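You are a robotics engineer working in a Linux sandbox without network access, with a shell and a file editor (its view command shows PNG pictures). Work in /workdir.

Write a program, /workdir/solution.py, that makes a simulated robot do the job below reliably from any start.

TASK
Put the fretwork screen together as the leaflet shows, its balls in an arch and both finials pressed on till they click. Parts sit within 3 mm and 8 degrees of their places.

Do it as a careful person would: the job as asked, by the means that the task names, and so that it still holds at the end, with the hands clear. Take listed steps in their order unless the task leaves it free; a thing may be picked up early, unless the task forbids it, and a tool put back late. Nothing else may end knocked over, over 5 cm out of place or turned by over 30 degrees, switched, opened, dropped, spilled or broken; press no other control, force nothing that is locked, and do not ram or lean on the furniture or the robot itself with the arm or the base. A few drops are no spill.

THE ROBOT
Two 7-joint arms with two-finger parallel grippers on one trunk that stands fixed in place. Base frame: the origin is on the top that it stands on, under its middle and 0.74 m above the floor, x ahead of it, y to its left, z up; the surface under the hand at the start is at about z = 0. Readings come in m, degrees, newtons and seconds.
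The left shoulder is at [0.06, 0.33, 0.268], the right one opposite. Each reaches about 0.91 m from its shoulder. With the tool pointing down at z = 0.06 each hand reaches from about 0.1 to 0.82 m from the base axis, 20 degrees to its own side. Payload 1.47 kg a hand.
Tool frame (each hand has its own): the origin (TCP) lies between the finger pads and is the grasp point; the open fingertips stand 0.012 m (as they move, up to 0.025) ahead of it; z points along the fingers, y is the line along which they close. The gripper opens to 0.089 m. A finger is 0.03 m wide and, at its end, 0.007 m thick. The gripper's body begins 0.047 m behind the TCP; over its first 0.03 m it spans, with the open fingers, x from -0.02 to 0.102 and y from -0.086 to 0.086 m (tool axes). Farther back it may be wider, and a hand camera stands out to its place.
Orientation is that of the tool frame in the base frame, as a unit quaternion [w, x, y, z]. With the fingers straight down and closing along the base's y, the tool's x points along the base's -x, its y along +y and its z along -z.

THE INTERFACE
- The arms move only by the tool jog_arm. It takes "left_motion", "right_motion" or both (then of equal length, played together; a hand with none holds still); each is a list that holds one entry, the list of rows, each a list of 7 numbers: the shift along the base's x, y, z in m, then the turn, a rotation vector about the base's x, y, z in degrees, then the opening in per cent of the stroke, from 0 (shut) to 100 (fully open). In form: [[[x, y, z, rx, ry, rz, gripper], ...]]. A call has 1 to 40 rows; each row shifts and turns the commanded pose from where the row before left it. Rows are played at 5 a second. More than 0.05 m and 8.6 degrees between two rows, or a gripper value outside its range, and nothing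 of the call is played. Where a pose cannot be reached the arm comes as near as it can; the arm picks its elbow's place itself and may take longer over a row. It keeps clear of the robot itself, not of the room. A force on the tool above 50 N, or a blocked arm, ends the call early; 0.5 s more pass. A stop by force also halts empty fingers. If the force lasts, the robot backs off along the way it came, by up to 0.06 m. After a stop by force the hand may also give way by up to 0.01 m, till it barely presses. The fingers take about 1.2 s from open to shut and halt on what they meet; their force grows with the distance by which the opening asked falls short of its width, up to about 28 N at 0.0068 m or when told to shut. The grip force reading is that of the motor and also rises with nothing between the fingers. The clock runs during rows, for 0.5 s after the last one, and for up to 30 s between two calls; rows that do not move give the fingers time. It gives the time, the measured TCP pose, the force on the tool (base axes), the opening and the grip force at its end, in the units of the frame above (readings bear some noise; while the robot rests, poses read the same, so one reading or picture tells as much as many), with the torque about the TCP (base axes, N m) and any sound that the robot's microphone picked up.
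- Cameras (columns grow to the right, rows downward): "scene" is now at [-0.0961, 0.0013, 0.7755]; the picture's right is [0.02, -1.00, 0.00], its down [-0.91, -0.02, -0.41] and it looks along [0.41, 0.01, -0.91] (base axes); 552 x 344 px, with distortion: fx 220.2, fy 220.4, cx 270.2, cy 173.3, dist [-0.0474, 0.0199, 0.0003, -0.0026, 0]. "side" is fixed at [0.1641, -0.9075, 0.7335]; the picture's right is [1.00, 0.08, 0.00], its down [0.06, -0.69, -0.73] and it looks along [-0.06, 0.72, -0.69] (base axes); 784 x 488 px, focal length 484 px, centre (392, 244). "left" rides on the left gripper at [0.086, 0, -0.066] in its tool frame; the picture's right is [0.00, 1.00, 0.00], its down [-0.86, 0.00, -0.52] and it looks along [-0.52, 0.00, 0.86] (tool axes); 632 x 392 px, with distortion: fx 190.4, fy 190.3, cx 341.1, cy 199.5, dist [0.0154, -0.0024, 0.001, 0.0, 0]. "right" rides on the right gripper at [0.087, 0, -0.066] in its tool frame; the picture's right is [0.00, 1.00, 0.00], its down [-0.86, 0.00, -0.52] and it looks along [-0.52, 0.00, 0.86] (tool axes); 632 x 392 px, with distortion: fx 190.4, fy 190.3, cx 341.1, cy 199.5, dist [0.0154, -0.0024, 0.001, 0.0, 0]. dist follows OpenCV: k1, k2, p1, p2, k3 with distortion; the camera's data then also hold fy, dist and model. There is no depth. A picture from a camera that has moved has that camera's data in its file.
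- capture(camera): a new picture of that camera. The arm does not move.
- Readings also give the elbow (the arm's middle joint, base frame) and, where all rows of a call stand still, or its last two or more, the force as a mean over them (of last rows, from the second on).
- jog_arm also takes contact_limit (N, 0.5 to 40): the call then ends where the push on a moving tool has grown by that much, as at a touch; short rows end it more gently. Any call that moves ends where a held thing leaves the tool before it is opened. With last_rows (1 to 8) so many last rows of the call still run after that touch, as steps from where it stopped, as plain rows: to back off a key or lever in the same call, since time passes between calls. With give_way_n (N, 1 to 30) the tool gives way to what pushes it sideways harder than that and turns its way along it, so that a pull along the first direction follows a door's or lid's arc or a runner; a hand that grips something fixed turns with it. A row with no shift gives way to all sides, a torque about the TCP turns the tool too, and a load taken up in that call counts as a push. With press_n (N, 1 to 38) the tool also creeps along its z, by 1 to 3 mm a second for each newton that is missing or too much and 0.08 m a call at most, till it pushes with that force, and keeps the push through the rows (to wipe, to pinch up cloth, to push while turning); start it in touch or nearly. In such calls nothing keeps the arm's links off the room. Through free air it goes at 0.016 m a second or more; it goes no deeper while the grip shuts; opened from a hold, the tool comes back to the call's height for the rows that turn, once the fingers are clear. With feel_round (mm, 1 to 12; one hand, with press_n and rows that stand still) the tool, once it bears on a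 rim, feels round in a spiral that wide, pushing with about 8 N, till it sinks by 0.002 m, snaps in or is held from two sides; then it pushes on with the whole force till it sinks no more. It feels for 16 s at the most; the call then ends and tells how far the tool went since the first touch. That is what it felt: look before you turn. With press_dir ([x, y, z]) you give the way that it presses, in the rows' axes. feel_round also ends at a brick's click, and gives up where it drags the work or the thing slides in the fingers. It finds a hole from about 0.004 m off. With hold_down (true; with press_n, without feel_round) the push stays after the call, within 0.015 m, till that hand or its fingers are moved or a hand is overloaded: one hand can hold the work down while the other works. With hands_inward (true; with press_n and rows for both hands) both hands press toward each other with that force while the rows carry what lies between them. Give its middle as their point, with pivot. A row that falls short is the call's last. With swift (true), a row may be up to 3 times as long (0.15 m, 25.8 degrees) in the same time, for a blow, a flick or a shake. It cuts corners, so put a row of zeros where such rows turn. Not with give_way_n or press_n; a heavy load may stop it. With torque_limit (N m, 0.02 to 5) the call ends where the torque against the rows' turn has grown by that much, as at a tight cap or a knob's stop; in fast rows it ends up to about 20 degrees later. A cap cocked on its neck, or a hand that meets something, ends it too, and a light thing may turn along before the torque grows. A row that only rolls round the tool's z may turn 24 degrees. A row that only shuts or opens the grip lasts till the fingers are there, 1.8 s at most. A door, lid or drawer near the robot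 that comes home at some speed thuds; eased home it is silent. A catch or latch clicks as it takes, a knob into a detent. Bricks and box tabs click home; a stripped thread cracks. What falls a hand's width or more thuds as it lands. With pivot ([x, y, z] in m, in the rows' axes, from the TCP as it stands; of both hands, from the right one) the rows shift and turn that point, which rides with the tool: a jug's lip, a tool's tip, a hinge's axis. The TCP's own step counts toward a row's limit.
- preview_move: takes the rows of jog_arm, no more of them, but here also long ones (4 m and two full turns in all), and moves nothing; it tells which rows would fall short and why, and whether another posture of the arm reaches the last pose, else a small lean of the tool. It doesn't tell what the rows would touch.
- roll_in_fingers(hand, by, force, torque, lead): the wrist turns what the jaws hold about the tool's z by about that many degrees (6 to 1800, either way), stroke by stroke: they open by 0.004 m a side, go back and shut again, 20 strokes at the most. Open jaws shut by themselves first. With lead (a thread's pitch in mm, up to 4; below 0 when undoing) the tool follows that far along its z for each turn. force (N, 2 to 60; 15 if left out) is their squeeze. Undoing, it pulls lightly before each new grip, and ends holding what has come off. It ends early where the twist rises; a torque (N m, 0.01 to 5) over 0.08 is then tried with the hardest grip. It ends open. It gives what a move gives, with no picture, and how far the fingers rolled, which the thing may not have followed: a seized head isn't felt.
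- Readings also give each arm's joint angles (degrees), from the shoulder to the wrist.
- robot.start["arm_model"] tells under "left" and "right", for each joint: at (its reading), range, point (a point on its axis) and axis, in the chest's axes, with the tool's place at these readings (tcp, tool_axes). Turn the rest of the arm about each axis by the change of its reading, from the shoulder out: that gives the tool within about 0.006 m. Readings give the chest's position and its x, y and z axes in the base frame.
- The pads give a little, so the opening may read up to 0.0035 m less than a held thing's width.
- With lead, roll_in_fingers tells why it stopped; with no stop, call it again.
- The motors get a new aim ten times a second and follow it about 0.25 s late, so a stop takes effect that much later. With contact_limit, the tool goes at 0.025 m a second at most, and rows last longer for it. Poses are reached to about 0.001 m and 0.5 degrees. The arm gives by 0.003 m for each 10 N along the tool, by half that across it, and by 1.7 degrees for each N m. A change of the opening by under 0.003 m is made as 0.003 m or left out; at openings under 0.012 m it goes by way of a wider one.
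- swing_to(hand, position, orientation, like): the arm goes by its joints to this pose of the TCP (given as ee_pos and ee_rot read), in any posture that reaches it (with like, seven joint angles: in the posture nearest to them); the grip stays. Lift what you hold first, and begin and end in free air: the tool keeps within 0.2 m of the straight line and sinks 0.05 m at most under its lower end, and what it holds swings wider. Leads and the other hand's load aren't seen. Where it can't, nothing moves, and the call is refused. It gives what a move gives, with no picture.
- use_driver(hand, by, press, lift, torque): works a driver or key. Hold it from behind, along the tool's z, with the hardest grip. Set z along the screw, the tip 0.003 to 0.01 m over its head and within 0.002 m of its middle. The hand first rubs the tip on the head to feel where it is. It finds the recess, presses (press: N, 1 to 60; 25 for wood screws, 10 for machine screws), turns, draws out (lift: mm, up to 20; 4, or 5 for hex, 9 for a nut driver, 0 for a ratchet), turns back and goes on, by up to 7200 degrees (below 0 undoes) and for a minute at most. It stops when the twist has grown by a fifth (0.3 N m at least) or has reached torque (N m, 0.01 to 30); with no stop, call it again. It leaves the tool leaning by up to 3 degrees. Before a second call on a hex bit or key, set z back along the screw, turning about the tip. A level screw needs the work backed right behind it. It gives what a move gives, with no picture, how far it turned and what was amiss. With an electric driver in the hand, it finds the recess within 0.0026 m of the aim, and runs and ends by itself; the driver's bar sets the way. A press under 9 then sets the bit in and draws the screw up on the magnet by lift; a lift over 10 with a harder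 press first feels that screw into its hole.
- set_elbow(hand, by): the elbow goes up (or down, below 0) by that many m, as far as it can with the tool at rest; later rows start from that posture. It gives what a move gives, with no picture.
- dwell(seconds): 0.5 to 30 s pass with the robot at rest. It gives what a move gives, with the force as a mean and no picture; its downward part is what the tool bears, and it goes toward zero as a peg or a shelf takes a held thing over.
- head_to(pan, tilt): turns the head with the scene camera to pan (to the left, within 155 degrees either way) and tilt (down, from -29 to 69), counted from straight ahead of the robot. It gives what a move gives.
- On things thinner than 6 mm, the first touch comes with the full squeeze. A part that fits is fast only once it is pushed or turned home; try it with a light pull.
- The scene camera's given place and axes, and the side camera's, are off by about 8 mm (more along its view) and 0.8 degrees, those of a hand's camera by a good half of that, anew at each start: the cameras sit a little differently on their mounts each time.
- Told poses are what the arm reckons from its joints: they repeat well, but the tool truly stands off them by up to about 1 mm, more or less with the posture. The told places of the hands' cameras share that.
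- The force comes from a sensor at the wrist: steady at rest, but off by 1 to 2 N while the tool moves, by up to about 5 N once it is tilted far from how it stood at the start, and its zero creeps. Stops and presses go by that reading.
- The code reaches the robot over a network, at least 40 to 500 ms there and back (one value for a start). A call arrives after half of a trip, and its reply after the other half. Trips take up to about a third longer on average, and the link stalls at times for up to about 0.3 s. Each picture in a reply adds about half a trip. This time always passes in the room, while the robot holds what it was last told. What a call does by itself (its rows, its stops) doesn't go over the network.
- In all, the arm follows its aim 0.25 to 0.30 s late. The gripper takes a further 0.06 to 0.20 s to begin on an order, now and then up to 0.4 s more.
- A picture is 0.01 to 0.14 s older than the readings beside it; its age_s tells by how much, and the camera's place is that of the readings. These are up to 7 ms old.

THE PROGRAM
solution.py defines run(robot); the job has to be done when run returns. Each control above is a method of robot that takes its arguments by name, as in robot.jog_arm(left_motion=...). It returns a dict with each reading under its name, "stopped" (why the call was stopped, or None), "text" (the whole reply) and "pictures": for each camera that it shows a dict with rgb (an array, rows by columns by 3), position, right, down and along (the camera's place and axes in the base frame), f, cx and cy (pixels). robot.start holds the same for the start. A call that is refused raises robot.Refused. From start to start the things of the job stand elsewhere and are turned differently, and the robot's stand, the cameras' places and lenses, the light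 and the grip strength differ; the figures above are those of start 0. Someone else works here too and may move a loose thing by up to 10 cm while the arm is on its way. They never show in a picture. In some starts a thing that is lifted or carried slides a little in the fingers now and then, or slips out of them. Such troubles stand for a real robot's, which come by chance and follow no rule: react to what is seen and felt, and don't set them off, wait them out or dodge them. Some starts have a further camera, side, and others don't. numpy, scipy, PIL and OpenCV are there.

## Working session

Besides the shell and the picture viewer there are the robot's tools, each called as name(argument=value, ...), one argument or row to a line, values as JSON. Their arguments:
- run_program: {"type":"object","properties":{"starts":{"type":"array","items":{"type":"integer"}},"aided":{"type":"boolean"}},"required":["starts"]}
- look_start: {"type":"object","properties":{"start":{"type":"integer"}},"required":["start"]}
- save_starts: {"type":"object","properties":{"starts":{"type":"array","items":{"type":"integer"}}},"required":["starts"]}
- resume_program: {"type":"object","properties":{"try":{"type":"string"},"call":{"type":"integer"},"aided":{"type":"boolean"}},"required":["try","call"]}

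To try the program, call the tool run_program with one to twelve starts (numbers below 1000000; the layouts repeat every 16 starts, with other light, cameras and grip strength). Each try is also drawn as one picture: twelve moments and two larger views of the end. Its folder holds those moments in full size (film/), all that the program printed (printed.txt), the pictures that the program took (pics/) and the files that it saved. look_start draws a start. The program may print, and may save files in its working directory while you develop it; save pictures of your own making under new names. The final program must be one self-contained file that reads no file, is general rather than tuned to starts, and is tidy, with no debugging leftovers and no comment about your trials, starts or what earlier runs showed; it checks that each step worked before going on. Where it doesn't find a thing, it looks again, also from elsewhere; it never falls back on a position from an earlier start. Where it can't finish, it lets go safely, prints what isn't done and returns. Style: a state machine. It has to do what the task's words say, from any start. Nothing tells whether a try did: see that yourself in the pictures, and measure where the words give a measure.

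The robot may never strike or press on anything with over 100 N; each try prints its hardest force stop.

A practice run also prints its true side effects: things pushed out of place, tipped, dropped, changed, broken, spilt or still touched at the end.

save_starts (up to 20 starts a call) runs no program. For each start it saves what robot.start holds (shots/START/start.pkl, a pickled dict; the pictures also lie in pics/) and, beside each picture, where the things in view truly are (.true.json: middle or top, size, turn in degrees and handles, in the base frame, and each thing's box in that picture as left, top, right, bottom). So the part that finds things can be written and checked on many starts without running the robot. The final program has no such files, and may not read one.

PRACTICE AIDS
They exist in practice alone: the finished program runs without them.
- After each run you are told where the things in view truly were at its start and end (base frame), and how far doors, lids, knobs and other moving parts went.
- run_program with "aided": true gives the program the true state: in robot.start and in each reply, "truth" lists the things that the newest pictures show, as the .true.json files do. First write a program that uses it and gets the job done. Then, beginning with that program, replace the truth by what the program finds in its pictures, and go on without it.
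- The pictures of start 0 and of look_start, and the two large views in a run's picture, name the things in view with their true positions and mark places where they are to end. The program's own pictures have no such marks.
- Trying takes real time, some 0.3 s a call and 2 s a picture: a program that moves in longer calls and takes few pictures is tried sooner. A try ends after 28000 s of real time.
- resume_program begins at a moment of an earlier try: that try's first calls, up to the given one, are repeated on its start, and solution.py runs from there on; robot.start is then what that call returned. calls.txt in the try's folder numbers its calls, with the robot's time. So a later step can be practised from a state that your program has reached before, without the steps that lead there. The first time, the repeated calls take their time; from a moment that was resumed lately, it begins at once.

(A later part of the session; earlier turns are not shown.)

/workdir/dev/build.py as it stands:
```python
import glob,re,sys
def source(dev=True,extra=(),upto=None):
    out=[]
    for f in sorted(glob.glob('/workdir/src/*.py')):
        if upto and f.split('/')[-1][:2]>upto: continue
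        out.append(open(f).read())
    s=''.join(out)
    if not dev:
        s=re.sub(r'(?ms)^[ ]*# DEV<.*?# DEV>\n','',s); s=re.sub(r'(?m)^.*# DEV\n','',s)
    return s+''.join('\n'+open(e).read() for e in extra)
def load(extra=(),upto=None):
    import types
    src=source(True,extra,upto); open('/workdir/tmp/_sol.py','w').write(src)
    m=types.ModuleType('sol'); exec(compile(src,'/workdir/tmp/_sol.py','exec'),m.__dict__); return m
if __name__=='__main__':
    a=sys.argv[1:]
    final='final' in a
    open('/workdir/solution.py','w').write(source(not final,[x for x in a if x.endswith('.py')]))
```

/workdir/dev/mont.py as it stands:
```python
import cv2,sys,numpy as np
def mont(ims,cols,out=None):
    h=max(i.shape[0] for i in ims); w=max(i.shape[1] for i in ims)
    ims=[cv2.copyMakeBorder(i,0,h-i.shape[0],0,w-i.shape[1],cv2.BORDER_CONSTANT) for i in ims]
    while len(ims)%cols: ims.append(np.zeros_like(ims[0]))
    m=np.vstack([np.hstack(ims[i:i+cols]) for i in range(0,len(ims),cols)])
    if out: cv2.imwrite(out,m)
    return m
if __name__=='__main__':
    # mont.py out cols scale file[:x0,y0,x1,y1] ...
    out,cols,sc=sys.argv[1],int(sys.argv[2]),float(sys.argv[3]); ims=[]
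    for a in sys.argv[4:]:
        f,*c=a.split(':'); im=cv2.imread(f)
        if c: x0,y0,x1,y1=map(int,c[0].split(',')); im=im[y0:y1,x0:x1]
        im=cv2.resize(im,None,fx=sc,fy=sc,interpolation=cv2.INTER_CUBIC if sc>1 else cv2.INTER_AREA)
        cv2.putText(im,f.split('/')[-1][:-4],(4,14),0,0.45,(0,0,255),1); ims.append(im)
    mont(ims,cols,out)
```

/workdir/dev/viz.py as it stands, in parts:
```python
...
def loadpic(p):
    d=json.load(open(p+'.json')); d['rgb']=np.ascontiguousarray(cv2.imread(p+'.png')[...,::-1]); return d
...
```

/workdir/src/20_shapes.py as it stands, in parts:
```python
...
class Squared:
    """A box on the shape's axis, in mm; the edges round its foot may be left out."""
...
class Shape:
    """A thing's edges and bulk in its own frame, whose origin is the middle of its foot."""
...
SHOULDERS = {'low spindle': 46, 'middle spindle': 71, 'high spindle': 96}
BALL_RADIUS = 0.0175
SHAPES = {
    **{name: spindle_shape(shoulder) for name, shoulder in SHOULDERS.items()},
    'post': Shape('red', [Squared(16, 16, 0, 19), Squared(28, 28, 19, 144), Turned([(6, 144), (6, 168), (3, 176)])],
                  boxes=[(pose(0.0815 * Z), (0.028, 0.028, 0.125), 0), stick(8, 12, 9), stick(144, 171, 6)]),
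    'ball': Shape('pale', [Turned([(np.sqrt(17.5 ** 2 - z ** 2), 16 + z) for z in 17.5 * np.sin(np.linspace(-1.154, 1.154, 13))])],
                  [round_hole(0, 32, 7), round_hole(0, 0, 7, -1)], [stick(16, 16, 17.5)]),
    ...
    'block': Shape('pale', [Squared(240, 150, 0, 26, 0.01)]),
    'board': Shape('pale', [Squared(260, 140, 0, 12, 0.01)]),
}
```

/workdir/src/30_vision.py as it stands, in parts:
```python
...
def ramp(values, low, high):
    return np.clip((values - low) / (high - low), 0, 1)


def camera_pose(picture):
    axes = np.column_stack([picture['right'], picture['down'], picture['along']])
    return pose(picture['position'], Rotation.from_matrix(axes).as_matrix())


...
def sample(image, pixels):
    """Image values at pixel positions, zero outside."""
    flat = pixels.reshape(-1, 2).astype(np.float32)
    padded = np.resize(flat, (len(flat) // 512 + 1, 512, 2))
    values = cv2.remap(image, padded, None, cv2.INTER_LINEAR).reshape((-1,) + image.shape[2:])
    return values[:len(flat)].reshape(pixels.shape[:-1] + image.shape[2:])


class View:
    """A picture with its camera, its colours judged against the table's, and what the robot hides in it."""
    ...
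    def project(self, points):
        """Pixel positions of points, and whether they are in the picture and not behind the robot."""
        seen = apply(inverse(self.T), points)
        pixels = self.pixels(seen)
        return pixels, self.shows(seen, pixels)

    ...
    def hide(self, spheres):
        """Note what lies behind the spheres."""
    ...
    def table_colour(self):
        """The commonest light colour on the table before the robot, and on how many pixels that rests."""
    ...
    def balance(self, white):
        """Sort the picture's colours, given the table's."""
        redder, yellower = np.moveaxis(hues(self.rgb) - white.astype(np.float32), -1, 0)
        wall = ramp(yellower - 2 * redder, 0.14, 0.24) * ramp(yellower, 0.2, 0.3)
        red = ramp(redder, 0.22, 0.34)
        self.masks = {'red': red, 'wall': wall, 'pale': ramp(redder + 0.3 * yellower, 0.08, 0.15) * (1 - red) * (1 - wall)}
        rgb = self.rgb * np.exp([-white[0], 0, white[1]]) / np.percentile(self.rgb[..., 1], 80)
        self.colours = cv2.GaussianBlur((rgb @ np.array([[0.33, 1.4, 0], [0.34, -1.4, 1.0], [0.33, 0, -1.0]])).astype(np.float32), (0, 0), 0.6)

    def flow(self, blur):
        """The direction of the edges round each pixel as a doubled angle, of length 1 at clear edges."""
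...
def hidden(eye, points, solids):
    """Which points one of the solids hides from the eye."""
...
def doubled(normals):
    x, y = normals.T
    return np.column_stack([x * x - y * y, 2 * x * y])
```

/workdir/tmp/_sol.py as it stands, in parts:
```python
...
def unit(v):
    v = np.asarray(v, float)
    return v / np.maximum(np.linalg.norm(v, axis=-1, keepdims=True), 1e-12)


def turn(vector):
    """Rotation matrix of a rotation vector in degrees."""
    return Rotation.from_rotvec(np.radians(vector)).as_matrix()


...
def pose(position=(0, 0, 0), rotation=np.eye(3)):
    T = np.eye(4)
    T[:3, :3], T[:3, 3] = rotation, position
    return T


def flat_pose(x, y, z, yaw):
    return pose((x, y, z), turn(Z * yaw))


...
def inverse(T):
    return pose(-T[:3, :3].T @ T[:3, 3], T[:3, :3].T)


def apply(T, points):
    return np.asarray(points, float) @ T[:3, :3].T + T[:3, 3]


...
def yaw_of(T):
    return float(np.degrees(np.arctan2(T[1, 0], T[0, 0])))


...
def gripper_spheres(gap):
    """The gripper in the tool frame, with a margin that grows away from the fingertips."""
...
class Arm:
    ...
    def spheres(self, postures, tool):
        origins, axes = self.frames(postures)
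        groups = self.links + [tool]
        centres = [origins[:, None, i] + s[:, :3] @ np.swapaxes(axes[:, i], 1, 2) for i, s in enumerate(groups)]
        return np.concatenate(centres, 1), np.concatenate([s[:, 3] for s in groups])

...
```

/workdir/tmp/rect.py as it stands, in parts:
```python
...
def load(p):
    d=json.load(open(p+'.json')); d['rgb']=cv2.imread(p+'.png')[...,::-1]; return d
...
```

```bash
cd /workdir; cat > src/40_find.py <<'E'


# ----------------------------------------------------------------------------- finding things

def lattice(*ranges):
    """Points on a grid; each range is (first, last, step) or one number."""
    return np.stack(np.meshgrid(*(np.arange(*r) if np.ndim(r) else [r] for r in ranges), indexing='ij'), -1)


def colour_votes(views, colour, points, solids=()):
    """How many views show the colour at each point, and how many show the point at all."""
    votes, counts = np.zeros((2,) + points.shape[:-1])
    for view in views:
        pixels, shown = view.project(points)
        if len(solids):
            shown &= ~hidden(view.eye, points.reshape(-1, 3), solids).reshape(shown.shape)
        votes += shown * sample(view.masks[colour], pixels)
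        counts += shown
    return votes, counts


def colour_map(views, colour, points, solids=()):
    """1 where the views agree on the colour, -1 where they agree on another, 0 where none sees."""
    votes, counts = colour_votes(views, colour, points, solids)
    return ((2 * votes - counts) / np.maximum(counts, 1)).astype(np.float32)


def table_edge(views, yaw):
    """The table's edge on one side as a pose whose x points off the table, and whether a wall stands there."""
    found = []
    for tilt in range(-6, 7):
        frame = flat_pose(0.2, 0, 0, yaw + tilt)
        points = apply(frame, lattice((0.1, 1.1, 0.004), (-0.3, 0.3, 0.015), 0)[:, :, 0])
        table = np.cumsum(colour_map(views, 'plain', points).mean(1))
        steps = 2 * table[10:-10] - table[:-20] - table[20:]
        i = int(steps.argmax())
        found.append((steps[i] / 20, frame @ pose(X * (0.142 + 0.004 * i))))
    clarity, edge = max(found, key=lambda item: item[0])
    votes, counts = colour_votes(views, 'wall', apply(edge, lattice((0.02, 0.1, 0.01), (-0.3, 0.3, 0.015), 0)))
    floor, _ = colour_votes(views, 'pale', apply(edge, lattice((0.02, 0.1, 0.01), (-0.3, 0.3, 0.015), 0)))
    return clarity, edge, floor.sum() < 0.25 * votes.sum()


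def plank_poses(views, shape, count, solids=()):
    """Likely poses of a flat box that lies on the table, the best first."""
    step, height = 0.005, shape.high[2]
    points = lattice((-0.1, 0.7, step), (-0.9, 0.9, step), height)[:, :, 0]
    seen = colour_map(views, shape.colour, points, solids)
    reach = np.linalg.norm(shape.high[:2]) + 0.02
    patch = lattice((-reach, reach, step), (-reach, reach, step), 0)[:, :, 0]
    yaws, scores = np.arange(0, 180, 3), []
    for yaw in yaws:
        beyond = (np.abs(patch @ turn(Z * yaw)) - shape.high)[..., :2].max(-1)
        inside, round_it = beyond < 0, (beyond > 0.003) & (beyond < 0.016)
        scores.append(cv2.filter2D(seen, -1, (inside / inside.sum() - 0.6 * round_it / round_it.sum()).astype(np.float32),
                                   borderType=cv2.BORDER_CONSTANT))
    best, turns, poses = np.max(scores, 0), np.argmax(scores, 0), []
    for _ in range(count):
        cell = np.unravel_index(best.argmax(), best.shape)
        T = flat_pose(*points[cell][:2], 0, yaws[turns[cell]])
        poses.append((float(best[cell]), T))
        best[np.all(np.abs(apply(inverse(T), points))[..., :2] < 0.8 * shape.high[:2] + 0.004, -1)] = -2
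    return poses


def leaflet_pose(view):
    """The leaflet leans back on the far half of the table: a plain page against the wall."""
    page, best = SHAPES['leaflet'], (-np.inf, None)
    up = lattice((-1, 1.01, 0.2), 1, 0).reshape(-1, 3)
    sides = lattice((-1, 1.1, 2), (-0.9, 0.95, 0.2), 0).reshape(-1, 3)
    rim, out = np.vstack([up, sides, -up]) * page.high, np.vstack([up * Y, sides * X, -up * Y])
    places = lattice((0.3, 0.62, 0.008), (-0.6, 0.6, 0.008), page.high[1] * np.sin(np.radians(LEAFLET_SLOPE))).reshape(-1, 1, 3)
    for yaw in range(-15, 16, 3):
        R = turn(Z * (yaw - 90)) @ turn(X * LEAFLET_SLOPE)
        (inner, shown), (outer, _) = (view.project(places + (rim + s * 0.008 * out) @ R.T) for s in (-1, 1))
        contrast = sample(view.masks['plain'], inner) - sample(view.masks['plain'], outer)
        edge = (sample(view.flow(1.2), (inner + outer) / 2) * doubled(unit(outer - inner))).sum(-1)
        scores = (shown * (contrast + edge)).mean(1)
        best = max(best, (scores.max(), pose(places[scores.argmax(), 0], R)), key=lambda item: item[0])
    return best
E
python3 - <<'E'
s=open('src/30_vision.py').read()
s=s.replace("""        self.masks = {'red': red, 'wall': wall, 'pale': ramp(redder + 0.3 * yellower, 0.08, 0.15) * (1 - red) * (1 - wall)}
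""","""        tinted, rest = ramp(redder + 0.3 * yellower, 0.08, 0.15), (1 - red) * (1 - wall)
        self.masks = {'red': red, 'wall': wall, 'pale': tinted * rest, 'plain': (1 - tinted) * rest}
""")
s=s.replace("""    x, y = normals.T
    return np.column_stack([x * x - y * y, 2 * x * y])""","""    x, y = np.moveaxis(normals, -1, 0)
    return np.stack([x * x - y * y, 2 * x * y], -1)""")
open('src/30_vision.py','w').write(s)
s=open('src/20_shapes.py').read()
s=s.replace("""    'board': Shape('pale', [Squared(260, 140, 0, 12, 0.01)]),
""","""    'board': Shape('pale', [Squared(260, 140, 0, 12, 0.01)]),
    'leaflet': Shape('plain', [Squared(420, 326, -1, 0, 0.02, foot=False)], boxes=[(pose(-0.075 * Z), (0.42, 0.326, 0.15), 0)]),
""").replace("BALL_RADIUS = 0.0175\n","BALL_RADIUS = 0.0175\nLEAFLET_SLOPE = 54\n")
open('src/20_shapes.py','w').write(s)
E
cat > tmp/t3.py <<'E'
import sys; sys.path.insert(0,'/workdir/dev')
from viz import *
import time
S=build.load()
def startviews(n):
    st=pickle.load(open('shots/%d/start.pkl'%n,'rb')); sph=[]
    for side in ('left','right'):
        c,r=S.Arm(side,st).spheres(st[side+'_joint angles'],S.gripper_spheres(S.STROKE)); sph.append(np.column_stack([c[0],r]))
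    sph=np.vstack(sph); out=[]
    for c in ('scene','left','right'):
        p=st['pictures'][c]; v=S.View(p,S.camera_pose(p),(8,.8) if c=='scene' else (5,.5)); v.hide(sph); w,k=v.table_colour(); v.balance(w); v.k=k; v.w=w; out.append(v)
    tr={}
    import glob
    for f in glob.glob('shots/%d/pics/*.true.json'%n):
        for t in json.load(open(f))['things']: tr[t['name']]=t
    return out,tr
if __name__=='__main__':
  for n in range(0,36):
    vs,tr=startviews(n); t=time.time()
    e=[S.table_edge([v for v in vs if v.k>300],y) for y in (0,90,-90)]
    s='%2d '%n+' '.join('%.2f (%.3f %.3f %d) %d'%(c,T[0,3],T[1,3],round(S.yaw_of(T)),w) for c,T,w in e)
    r=S.plank_poses(vs[:1],S.SHAPES['top rail'],2)
    s+=' | '+' '.join('%.2f (%.3f %.3f %d)'%(c,T[0,3],T[1,3],S.yaw_of(T)) for c,T in r)
    c,T=S.leaflet_pose(vs[0]); l=tr.get('leaflet')
    s+=' | %.2f %s %s'%(c,((T[:3,3]-l['centre'])*1000).round() if l else T[:3,3],round(S.yaw_of(T)-l['yaw']) if l else '')
    print(s,[v.k for v in vs],'%.1f'%(time.time()-t))
E
python3 tmp/t3.py
```

```text
 0 0.50 (0.634 0.015 2) 1 0.31 (0.270 0.670 84) 1 0.37 (0.200 -0.654 -90) 0 | 1.56 (0.205 0.000 89) 1.46 (0.340 -0.010 84) | 0.87 [-24.   1.  -1.] -1 [3765, 2394, 2255] 1.1
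 1 0.64 (0.617 -0.022 -3) 1 0.49 (0.210 0.594 89) 1 0.37 (0.225 -0.706 -88) 0 | 1.54 (0.180 -0.055 89) 1.38 (0.260 -0.050 87) | 0.67 [-20.  -8.  -1.] -4 [3595, 1733, 2163] 1.1
 2 0.50 (0.626 -0.007 -1) 1 0.50 (0.191 0.518 91) 1 0.85 (0.200 -0.802 -90) 0 | 1.53 (0.195 -0.140 89) 1.45 (0.295 -0.115 92) | 0.89 [-33.  23.  -1.] 3 [2135, 1923, 1099] 1.1
 3 0.46 (0.630 0.000 0) 1 0.46 (0.211 0.630 89) 1 0.67 (0.200 -0.702 -90) 0 | 1.56 (0.185 -0.035 89) 1.45 (0.255 -0.020 84) | 0.86 [ 0.428  -0.336   0.1319]  [3021, 1524, 1065] 1.1
 4 0.57 (0.626 0.000 0) 1 0.47 (0.217 0.498 88) 1 0.43 (0.243 -0.813 -87) 0 | 1.53 (0.350 -0.130 89) 1.50 (0.190 -0.155 89) | 0.64 [-37.  -2.  -1.] -3 [3418, 2550, 1847] 1.1
 5 0.53 (0.629 0.023 3) 1 0.33 (0.245 0.512 85) 1 0.85 (0.200 -0.806 -90) 0 | 1.53 (0.280 -0.115 89) 1.53 (0.175 -0.150 89) | 0.94 [ 0.452  -0.424   0.1319]  [2573, 1558, 1024] 1.1
 6 0.59 (0.474 0.014 3) 0 0.40 (0.209 0.518 89) 1 0.75 (0.214 -0.802 -89) 0 | 1.56 (0.190 -0.145 89) 1.45 (0.480 0.065 92) | 0.88 [ 0.46   -0.424   0.1319]  [3153, 1753, 1211] 1.1
 7 0.47 (0.956 0.053 4) 1 0.85 (0.214 0.798 89) 1 0.38 (0.235 -0.501 -86) 1 | 1.58 (0.195 0.155 89) 1.53 (0.275 0.150 96) | 0.57 [-50.  -4.  -1.] 6 [3858, 1561, 2360] 1.1
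 8 0.50 (0.630 0.008 1) 1 0.49 (0.225 0.706 88) 1 0.45 (0.200 -0.610 -90) 0 | 1.56 (0.190 0.050 89) 1.37 (0.425 0.145 39) | 0.79 [-26.   0.  -1.] -3 [3941, 2956, 3032] 1.1
 9 0.35 (0.655 0.048 6) 1 0.36 (0.210 0.550 89) 1 0.59 (0.213 -0.750 -89) 0 | 1.56 (0.205 -0.105 89) 1.50 (0.320 -0.085 92) | 0.84 [-14.  -5.  -1.] -3 [2806, 831, 1138] 1.1
10 0.49 (0.637 0.023 3) 1 0.39 (0.221 0.602 88) 1 0.58 (0.152 -0.688 -94) 0 | 1.55 (0.200 -0.040 89) 1.47 (0.330 -0.010 89) | 0.83 [ 0.452  -0.36    0.1319]  [2985, 1908, 1167] 1.1
11 0.57 (0.626 0.000 0) 1 0.47 (0.209 0.506 89) 1 0.33 (0.286 -0.814 -84) 0 | 1.55 (0.195 -0.140 89) 1.43 (0.310 -0.075 96) | 0.64 [-36.  14.  -1.] 0 [3710, 2106, 1947] 1.1
12 0.48 (0.646 0.016 2) 1 0.21 (0.258 0.551 84) 1 0.81 (0.200 -0.806 -90) 0 | 1.59 (0.320 -0.125 89) 1.53 (0.200 -0.135 89) | 0.74 [-7. 19. -1.] -2 [2668, 980, 1014] 1.1
13 0.43 (0.637 0.023 3) 1 0.45 (0.209 0.510 89) 1 0.78 (0.214 -0.798 -89) 0 | 1.54 (0.195 -0.155 89) 1.51 (0.260 -0.165 89) | 0.95 [ 0.468  -0.408   0.1319]  [2481, 894, 1088] 1.2
14 0.50 (0.638 0.000 0) 1 0.41 (0.200 0.586 90) 1 0.81 (0.212 -0.710 -89) 0 | 1.58 (0.195 -0.060 89) 1.45 (0.305 -0.010 87) | 0.84 [ 0.46   -0.336   0.1319]  [2852, 1970, 1210] 1.2
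15 0.41 (0.634 0.008 1) 1 0.76 (0.214 0.806 89) 1 0.49 (0.209 -0.494 -89) 0 | 1.55 (0.195 0.155 89) 1.48 (0.280 0.145 96) | 0.68 [-30.   8.  -1.] 0 [3869, 1399, 2380] 1.1
16 0.54 (0.630 0.000 0) 1 0.36 (0.271 0.678 84) 1 0.35 (0.222 -0.642 -88) 0 | 1.56 (0.190 0.010 89) 1.47 (0.320 -0.005 84) | 0.80 [-48.  17.  -1.] -1 [3774, 2783, 2039] 1.1
17 0.58 (0.630 0.000 0) 1 0.46 (0.211 0.610 89) 1 0.71 (0.200 -0.698 -90) 0 | 1.57 (0.190 -0.045 89) 1.44 (0.270 -0.035 87) | 0.90 [ 0.444  -0.4     0.1319]  [2989, 1646, 1100] 1.1
18 0.48 (0.630 0.015 2) 1 0.47 (0.218 0.506 88) 1 0.71 (0.200 -0.798 -90) 0 | 1.46 (0.180 -0.150 89) 1.42 (0.280 -0.130 89) | 0.87 [ 0.412  -0.368   0.1319]  [3211, 2104, 897] 1.1
19 0.45 (0.630 -0.008 -1) 1 0.53 (0.221 0.598 88) 1 0.66 (0.200 -0.702 -90) 0 | 1.56 (0.190 -0.055 89) 1.54 (0.255 -0.045 84) | 0.89 [ 0.428  -0.36    0.1319]  [2950, 2208, 1304] 1.3
20 0.55 (0.634 0.000 0) 1 0.55 (0.200 0.478 90) 1 0.69 (0.214 -0.802 -89) 0 | 1.48 (0.195 -0.160 89) 1.45 (0.355 -0.135 89) | 0.93 [ 0.476  -0.368   0.1319]  [2697, 1600, 847] 1.2
21 0.56 (0.634 0.008 1) 1 0.34 (0.217 0.494 88) 1 0.84 (0.200 -0.802 -90) 0 | 1.56 (0.195 -0.155 89) 1.47 (0.295 -0.120 89) | 0.83 [ 0.46   -0.424   0.1319]  [2552, 1556, 1033] 1.0
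22 0.60 (0.630 0.015 2) 1 0.39 (0.200 0.486 90) 1 0.78 (0.214 -0.802 -89) 0 | 1.54 (0.195 -0.165 89) 1.46 (0.475 0.045 96) | 0.85 [ 0.46   -0.44    0.1319]  [2188, 2204, 1042] 1.0
23 0.32 (0.622 -0.015 -2) 0 0.94 (0.200 0.798 90) 1 0.48 (0.209 -0.506 -89) 0 | 1.53 (0.190 0.150 89) 1.38 (0.270 0.150 99) | 0.61 [-26.   4.  -1.] 0 [4095, 1654, 2758] 1.0
24 0.44 (0.617 -0.029 -4) 1 0.86 (0.212 0.698 89) 1 0.41 (0.210 -0.598 -89) 0 | 1.56 (0.190 0.050 89) 1.39 (0.425 0.150 39) | 0.73 [-42.   8.  -1.] 3 [4023, 1733, 2763] 1.0
25 0.49 (0.641 0.023 3) 1 0.34 (0.219 0.550 88) 1 0.86 (0.200 -0.754 -90) 0 | 1.56 (0.195 -0.100 89) 1.46 (0.305 -0.080 92) | 0.93 [ 0.476  -0.336   0.1319]  [2982, 1815, 1216] 1.0
26 0.60 (0.626 0.015 2) 1 0.40 (0.241 0.593 86) 1 0.33 (0.250 -0.712 -86) 0 | 1.55 (0.190 -0.060 89) 1.50 (0.315 -0.025 89) | 0.73 [-44.   4.  -1.] 2 [3780, 1971, 2012] 1.0
27 0.56 (0.638 0.000 0) 1 0.50 (0.200 0.474 90) 1 0.37 (0.288 -0.833 -84) 0 | 1.49 (0.205 -0.170 89) 1.46 (0.320 -0.110 96) | 0.70 [-28. -18.  -1.] 0 [3598, 2131, 1812] 0.9
28 0.42 (0.622 0.000 0) 1 0.37 (0.200 0.530 90) 1 0.74 (0.214 -0.798 -89) 0 | 1.53 (0.200 -0.130 89) 1.43 (0.315 -0.125 89) | 0.91 [ 0.444  -0.336   0.1319]  [2608, 1405, 1064] 1.0
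29 0.57 (0.634 0.000 0) 1 0.42 (0.200 0.478 90) 1 0.82 (0.200 -0.802 -90) 0 | 1.56 (0.195 -0.170 89) 1.50 (0.260 -0.180 89) | 0.90 [ 0.468  -0.416   0.1319]  [2481, 829, 1089] 1.0
30 0.45 (0.638 -0.008 -1) 1 0.53 (0.210 0.598 89) 1 0.82 (0.200 -0.702 -90) 0 | 1.52 (0.190 -0.055 89) 1.51 (0.305 -0.005 87) | 0.92 [ 0.444  -0.336   0.1319]  [3051, 1868, 1147] 1.0
31 0.36 (0.656 0.040 5) 1 0.60 (0.214 0.810 89) 1 0.38 (0.200 -0.506 -90) 0 | 1.45 (0.290 0.140 96) 1.32 (0.205 0.145 89) | 0.85 [-22.   0.  -1.] 0 [3531, 2398, 1557] 1.0
32 0.47 (0.616 -0.036 -5) 1 0.33 (0.270 0.666 84) 1 0.31 (0.178 -0.634 -92) 0 | 1.57 (0.180 0.005 89) 1.49 (0.310 -0.005 84) | 0.66 [-64.  17.  -1.] 2 [4124, 2821, 2251] 1.0
33 0.56 (0.630 0.000 0) 1 0.41 (0.211 0.614 89) 1 0.28 (0.237 -0.713 -87) 0 | 1.52 (0.190 -0.045 89) 1.41 (0.270 -0.035 87) | 0.83 [-28.   0.  -1.] -4 [3416, 2163, 1908] 1.0
34 0.51 (0.626 -0.007 -1) 1 0.45 (0.209 0.510 89) 1 0.72 (0.214 -0.806 -89) 0 | 1.56 (0.180 -0.150 89) 1.51 (0.285 -0.130 89) | 0.85 [ 0.444  -0.376   0.1319]  [3149, 1540, 865] 1.0
35 0.34 (0.626 0.000 0) 1 0.47 (0.211 0.630 89) 1 0.73 (0.200 -0.706 -90) 0 | 1.52 (0.200 -0.035 89) 1.46 (0.265 -0.025 84) | 0.95 [-29.   6.  -1.] -3 [2096, 1649, 956] 1.0
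```

```bash
cd /workdir; python3 dev/mont.py tmp/a.png 2 2.5 shots/0/pics/000_side.png:490,120,784,440 shots/0/pics/000_scene.png:280,40,460,160; cat > tmp/t4.py <<'E'
import sys; sys.path.insert(0,'/workdir/dev')
from viz import *
def ray(p,u,v,z):
    K=np.array([[p['f'],0,p['cx']],[0,p.get('fy',p['f']),p['cy']],[0,0,1]])
    x,y=cv2.undistortPoints(np.array([[[u,v]]],float),K,np.array(p.get('dist',[0]*5),float))[0,0]
    d=x*np.array(p['right'])+y*np.array(p['down'])+np.array(p['along']); o=np.array(p['position']); return o+d*(z-o[2])/d[2]
p=loadpic('shots/0/pics/000_side'); print(ray(p,628,143,.265),ray(p,732,329,.265),ray(p,556,420,0))
p=loadpic('shots/0/pics/000_scene'); print(ray(p,432,62,.265),ray(p,303,141,0),ray(p,405,141,0))
p=loadpic('shots/0/pics/000_right'); print(ray(p,345,100,0),ray(p,97,105,0),ray(p,352,307,.265))
E
python3 tmp/t4.py
```

```text
[ 0.5241 -0.1159  0.265 ] [ 0.5368 -0.5274  0.265 ] [ 0.3934 -0.5206  0.    ]
[ 0.5597 -0.5406  0.265 ] [ 0.4003 -0.1251  0.    ] [ 0.4115 -0.5587  0.    ]
[ 0.3793 -0.1243  0.    ] [ 0.3876 -0.5386  0.    ] [ 0.5227 -0.1216  0.265 ]
```

View /workdir/tmp/a.png

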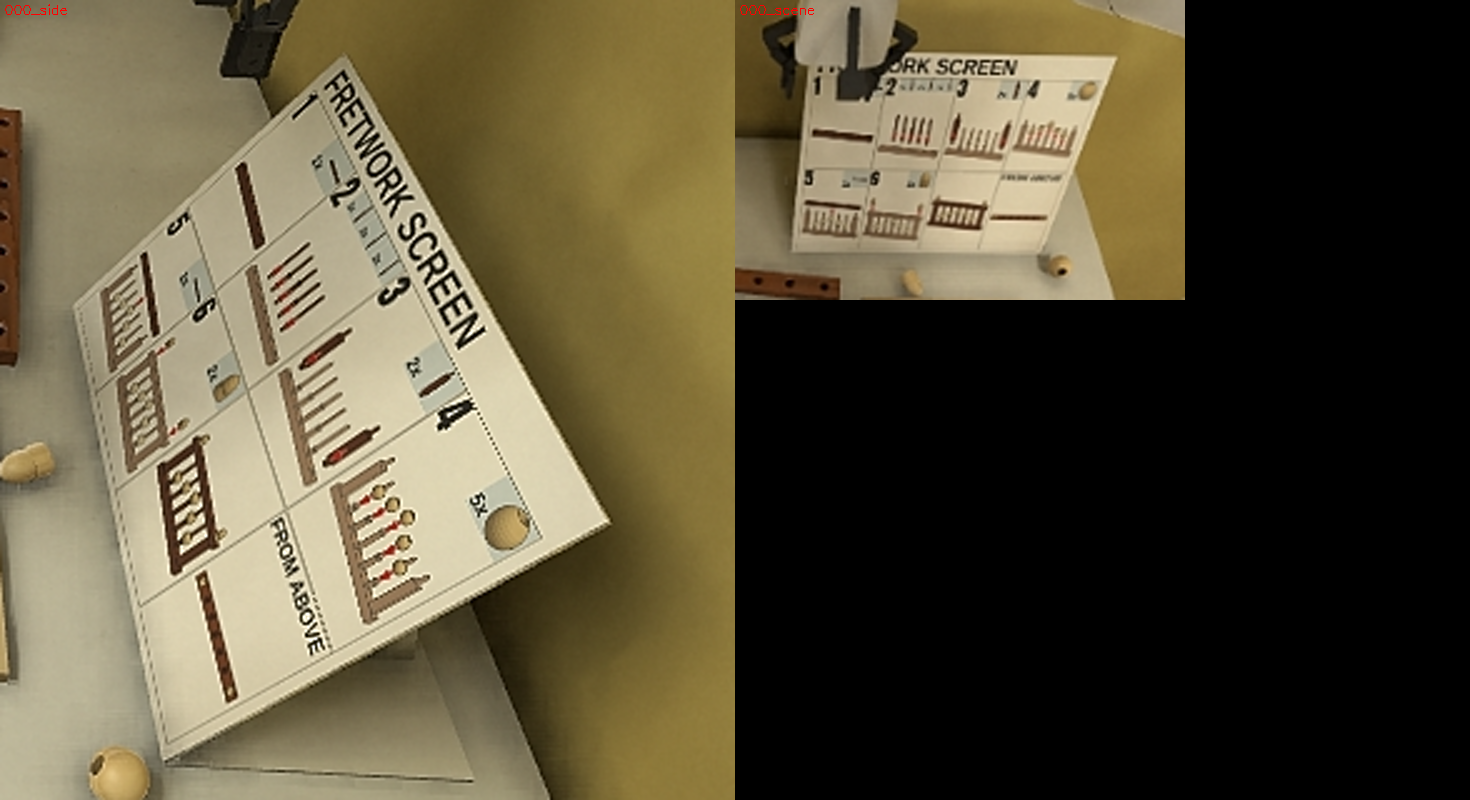

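```bash
cd /workdir; python3 - <<'E'
s=open('src/20_shapes.py').read()
s=s.replace("LEAFLET_SLOPE = 54","LEAFLET_SLOPE = 62").replace("Squared(420, 326, -1, 0, 0.02, foot=False)], boxes=[(pose(-0.075 * Z), (0.42, 0.326, 0.15), 0)]","Squared(420, 297, -1, 0, 0.02, foot=False)], boxes=[(pose(-0.06 * Z), (0.42, 0.3, 0.12), 0)]")
open('src/20_shapes.py','w').write(s)
s=open('src/40_find.py').read()
a=s.index('def table_edge'); b=s.index('def plank_poses')
s=s[:a]+'''def table_edges(views):
    """The far, left and right edge, each as a pose whose x points off the table, and whether it is a wall."""
    best = (-np.inf, None)
    for tilt in range(-5, 6):
        total, edges = 0, []
        for yaw, width in ((0, 0.45), (90, 0.25), (-90, 0.25)):
            frame = flat_pose(0.25, 0, 0, yaw + tilt)
            points = apply(frame, lattice((0.1, 1.0, 0.004), (-width, width, 0.015), 0)[:, :, 0])
            (wall, counts), (floor, _) = (colour_votes(views, colour, points) for colour in ('wall', 'pale'))
            table = np.cumsum(((counts - 3 * wall - 2 * floor) / np.maximum(counts, 1)).mean(1) - 0.01)
            i = int(table.argmax())
            total += 2 * table[i] - table[max(i - 8, 0)] - table[min(i + 8, len(table) - 1)]
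            edges.append((frame @ pose(X * (0.102 + 0.004 * i)), floor[i + 3:i + 25].sum() <= 0.4 * wall[i + 3:i + 25].sum()))
        best = max(best, (total, edges), key=lambda item: item[0])
    return best[1]


'''+s[b:]
open('src/40_find.py','w').write(s)
s=open('tmp/t3.py').read()
s=s.replace("e=[S.table_edge([v for v in vs if v.k>300],y) for y in (0,90,-90)]","e=S.table_edges([v for v in vs if v.k>300])")
s=s.replace("' '.join('%.2f (%.3f %.3f %d) %d'%(c,T[0,3],T[1,3],round(S.yaw_of(T)),w) for c,T,w in e)","'%d %.3f %.3f %.3f %s'%(round(S.yaw_of(e[0][0])),e[0][0][0,3],e[1][0][1,3],e[2][0][1,3],[int(w) for T,w in e])")
s=s.replace("""    r=S.plank_poses(vs[:1],S.SHAPES['top rail'],2)
    s+=' | '+' '.join('%.2f (%.3f %.3f %d)'%(c,T[0,3],T[1,3],S.yaw_of(T)) for c,T in r)
""","").replace("else T[:3,3]","else ''").replace(",[v.k for v in vs],'%.1f'%(time.time()-t)","")
open('tmp/t3.py','w').write(s)
E
python3 tmp/t3.py
```

```text
 0 1 0.628 0.646 -0.654 [1, 1, 1] | 0.84 [ 0.  1. -2.] -1
 1 -1 0.620 0.594 -0.702 [1, 1, 0] | 0.93 [-28.   0.  -2.] -1
 2 0 0.628 0.518 -0.802 [1, 1, 0] | 1.03 [-1. 15. -2.] 0
 3 -1 0.628 0.630 -0.702 [1, 1, 0] | 1.01  
 4 0 0.628 0.494 -0.806 [1, 1, 0] | 0.75 [-21. -10.  -2.] 0
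 5 0 0.620 0.502 -0.806 [1, 1, 0] | 0.94  
 6 0 0.636 0.518 -0.802 [1, 1, 0] | 0.91  
 7 0 0.628 0.798 -0.490 [1, 1, 1] | 0.87 [-18.   4.  -2.] 0
 8 0 0.628 0.698 -0.610 [1, 1, 0] | 0.61 [-10.  -8.  -2.] 0
 9 0 0.636 0.546 -0.746 [1, 1, 0] | 0.83 [ 10. -13.  -2.] -3
10 -1 0.624 0.598 -0.698 [1, 1, 0] | 1.04  
11 0 0.624 0.502 -0.786 [1, 1, 0] | 0.88 [-20.  14.  -2.] 0
12 1 0.644 0.538 -0.806 [1, 1, 0] | 0.65 [17. 11. -2.] -2
13 0 0.628 0.510 -0.798 [1, 1, 0] | 0.89  
14 0 0.640 0.586 -0.710 [1, 1, 0] | 0.84  
15 0 0.632 0.802 -0.490 [1, 1, 1] | 0.80 [-6.  8. -2.] 0
16 0 0.628 0.658 -0.638 [1, 1, 1] | 0.94 [-24.   9.  -2.] 2
17 -1 0.628 0.610 -0.698 [1, 1, 0] | 1.04  
18 -1 0.620 0.502 -0.798 [1, 1, 0] | 0.98  
19 -1 0.628 0.598 -0.702 [1, 1, 0] | 0.91  
20 1 0.636 0.478 -0.802 [1, 1, 1] | 1.09  
21 0 0.632 0.490 -0.802 [1, 1, 0] | 1.01  
22 0 0.624 0.486 -0.802 [1, 1, 0] | 0.86  
23 0 0.636 0.798 -0.502 [1, 1, 1] | 0.68 [-10.   4.  -2.] 0
24 0 0.632 0.698 -0.598 [1, 1, 1] | 0.75 [-10.   8.  -2.] 0
25 0 0.632 0.546 -0.754 [1, 1, 0] | 1.08  
26 1 0.624 0.574 -0.706 [1, 1, 0] | 0.91 [-12.  -4.  -2.] -1
27 2 0.640 0.470 -0.829 [1, 1, 0] | 0.76 [  4. -26.  -2.] -3
28 1 0.628 0.526 -0.798 [1, 1, 0] | 0.93  
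29 0 0.632 0.478 -0.802 [1, 1, 0] | 1.00  
30 -1 0.636 0.598 -0.702 [1, 1, 0] | 0.94  
31 0 0.640 0.806 -0.506 [1, 1, 0] | 0.74 [10.  0. -2.] 0
32 -3 0.619 0.649 -0.629 [1, 1, 1] | 0.86 [-32.   9.  -2.] 2
33 0 0.628 0.610 -0.706 [1, 1, 1] | 0.82 [-12.   0.  -2.] -4
34 0 0.628 0.510 -0.806 [1, 1, 0] | 0.88  
35 0 0.628 0.630 -0.706 [1, 1, 0] | 1.00 [-5.  6. -2.] -3
```

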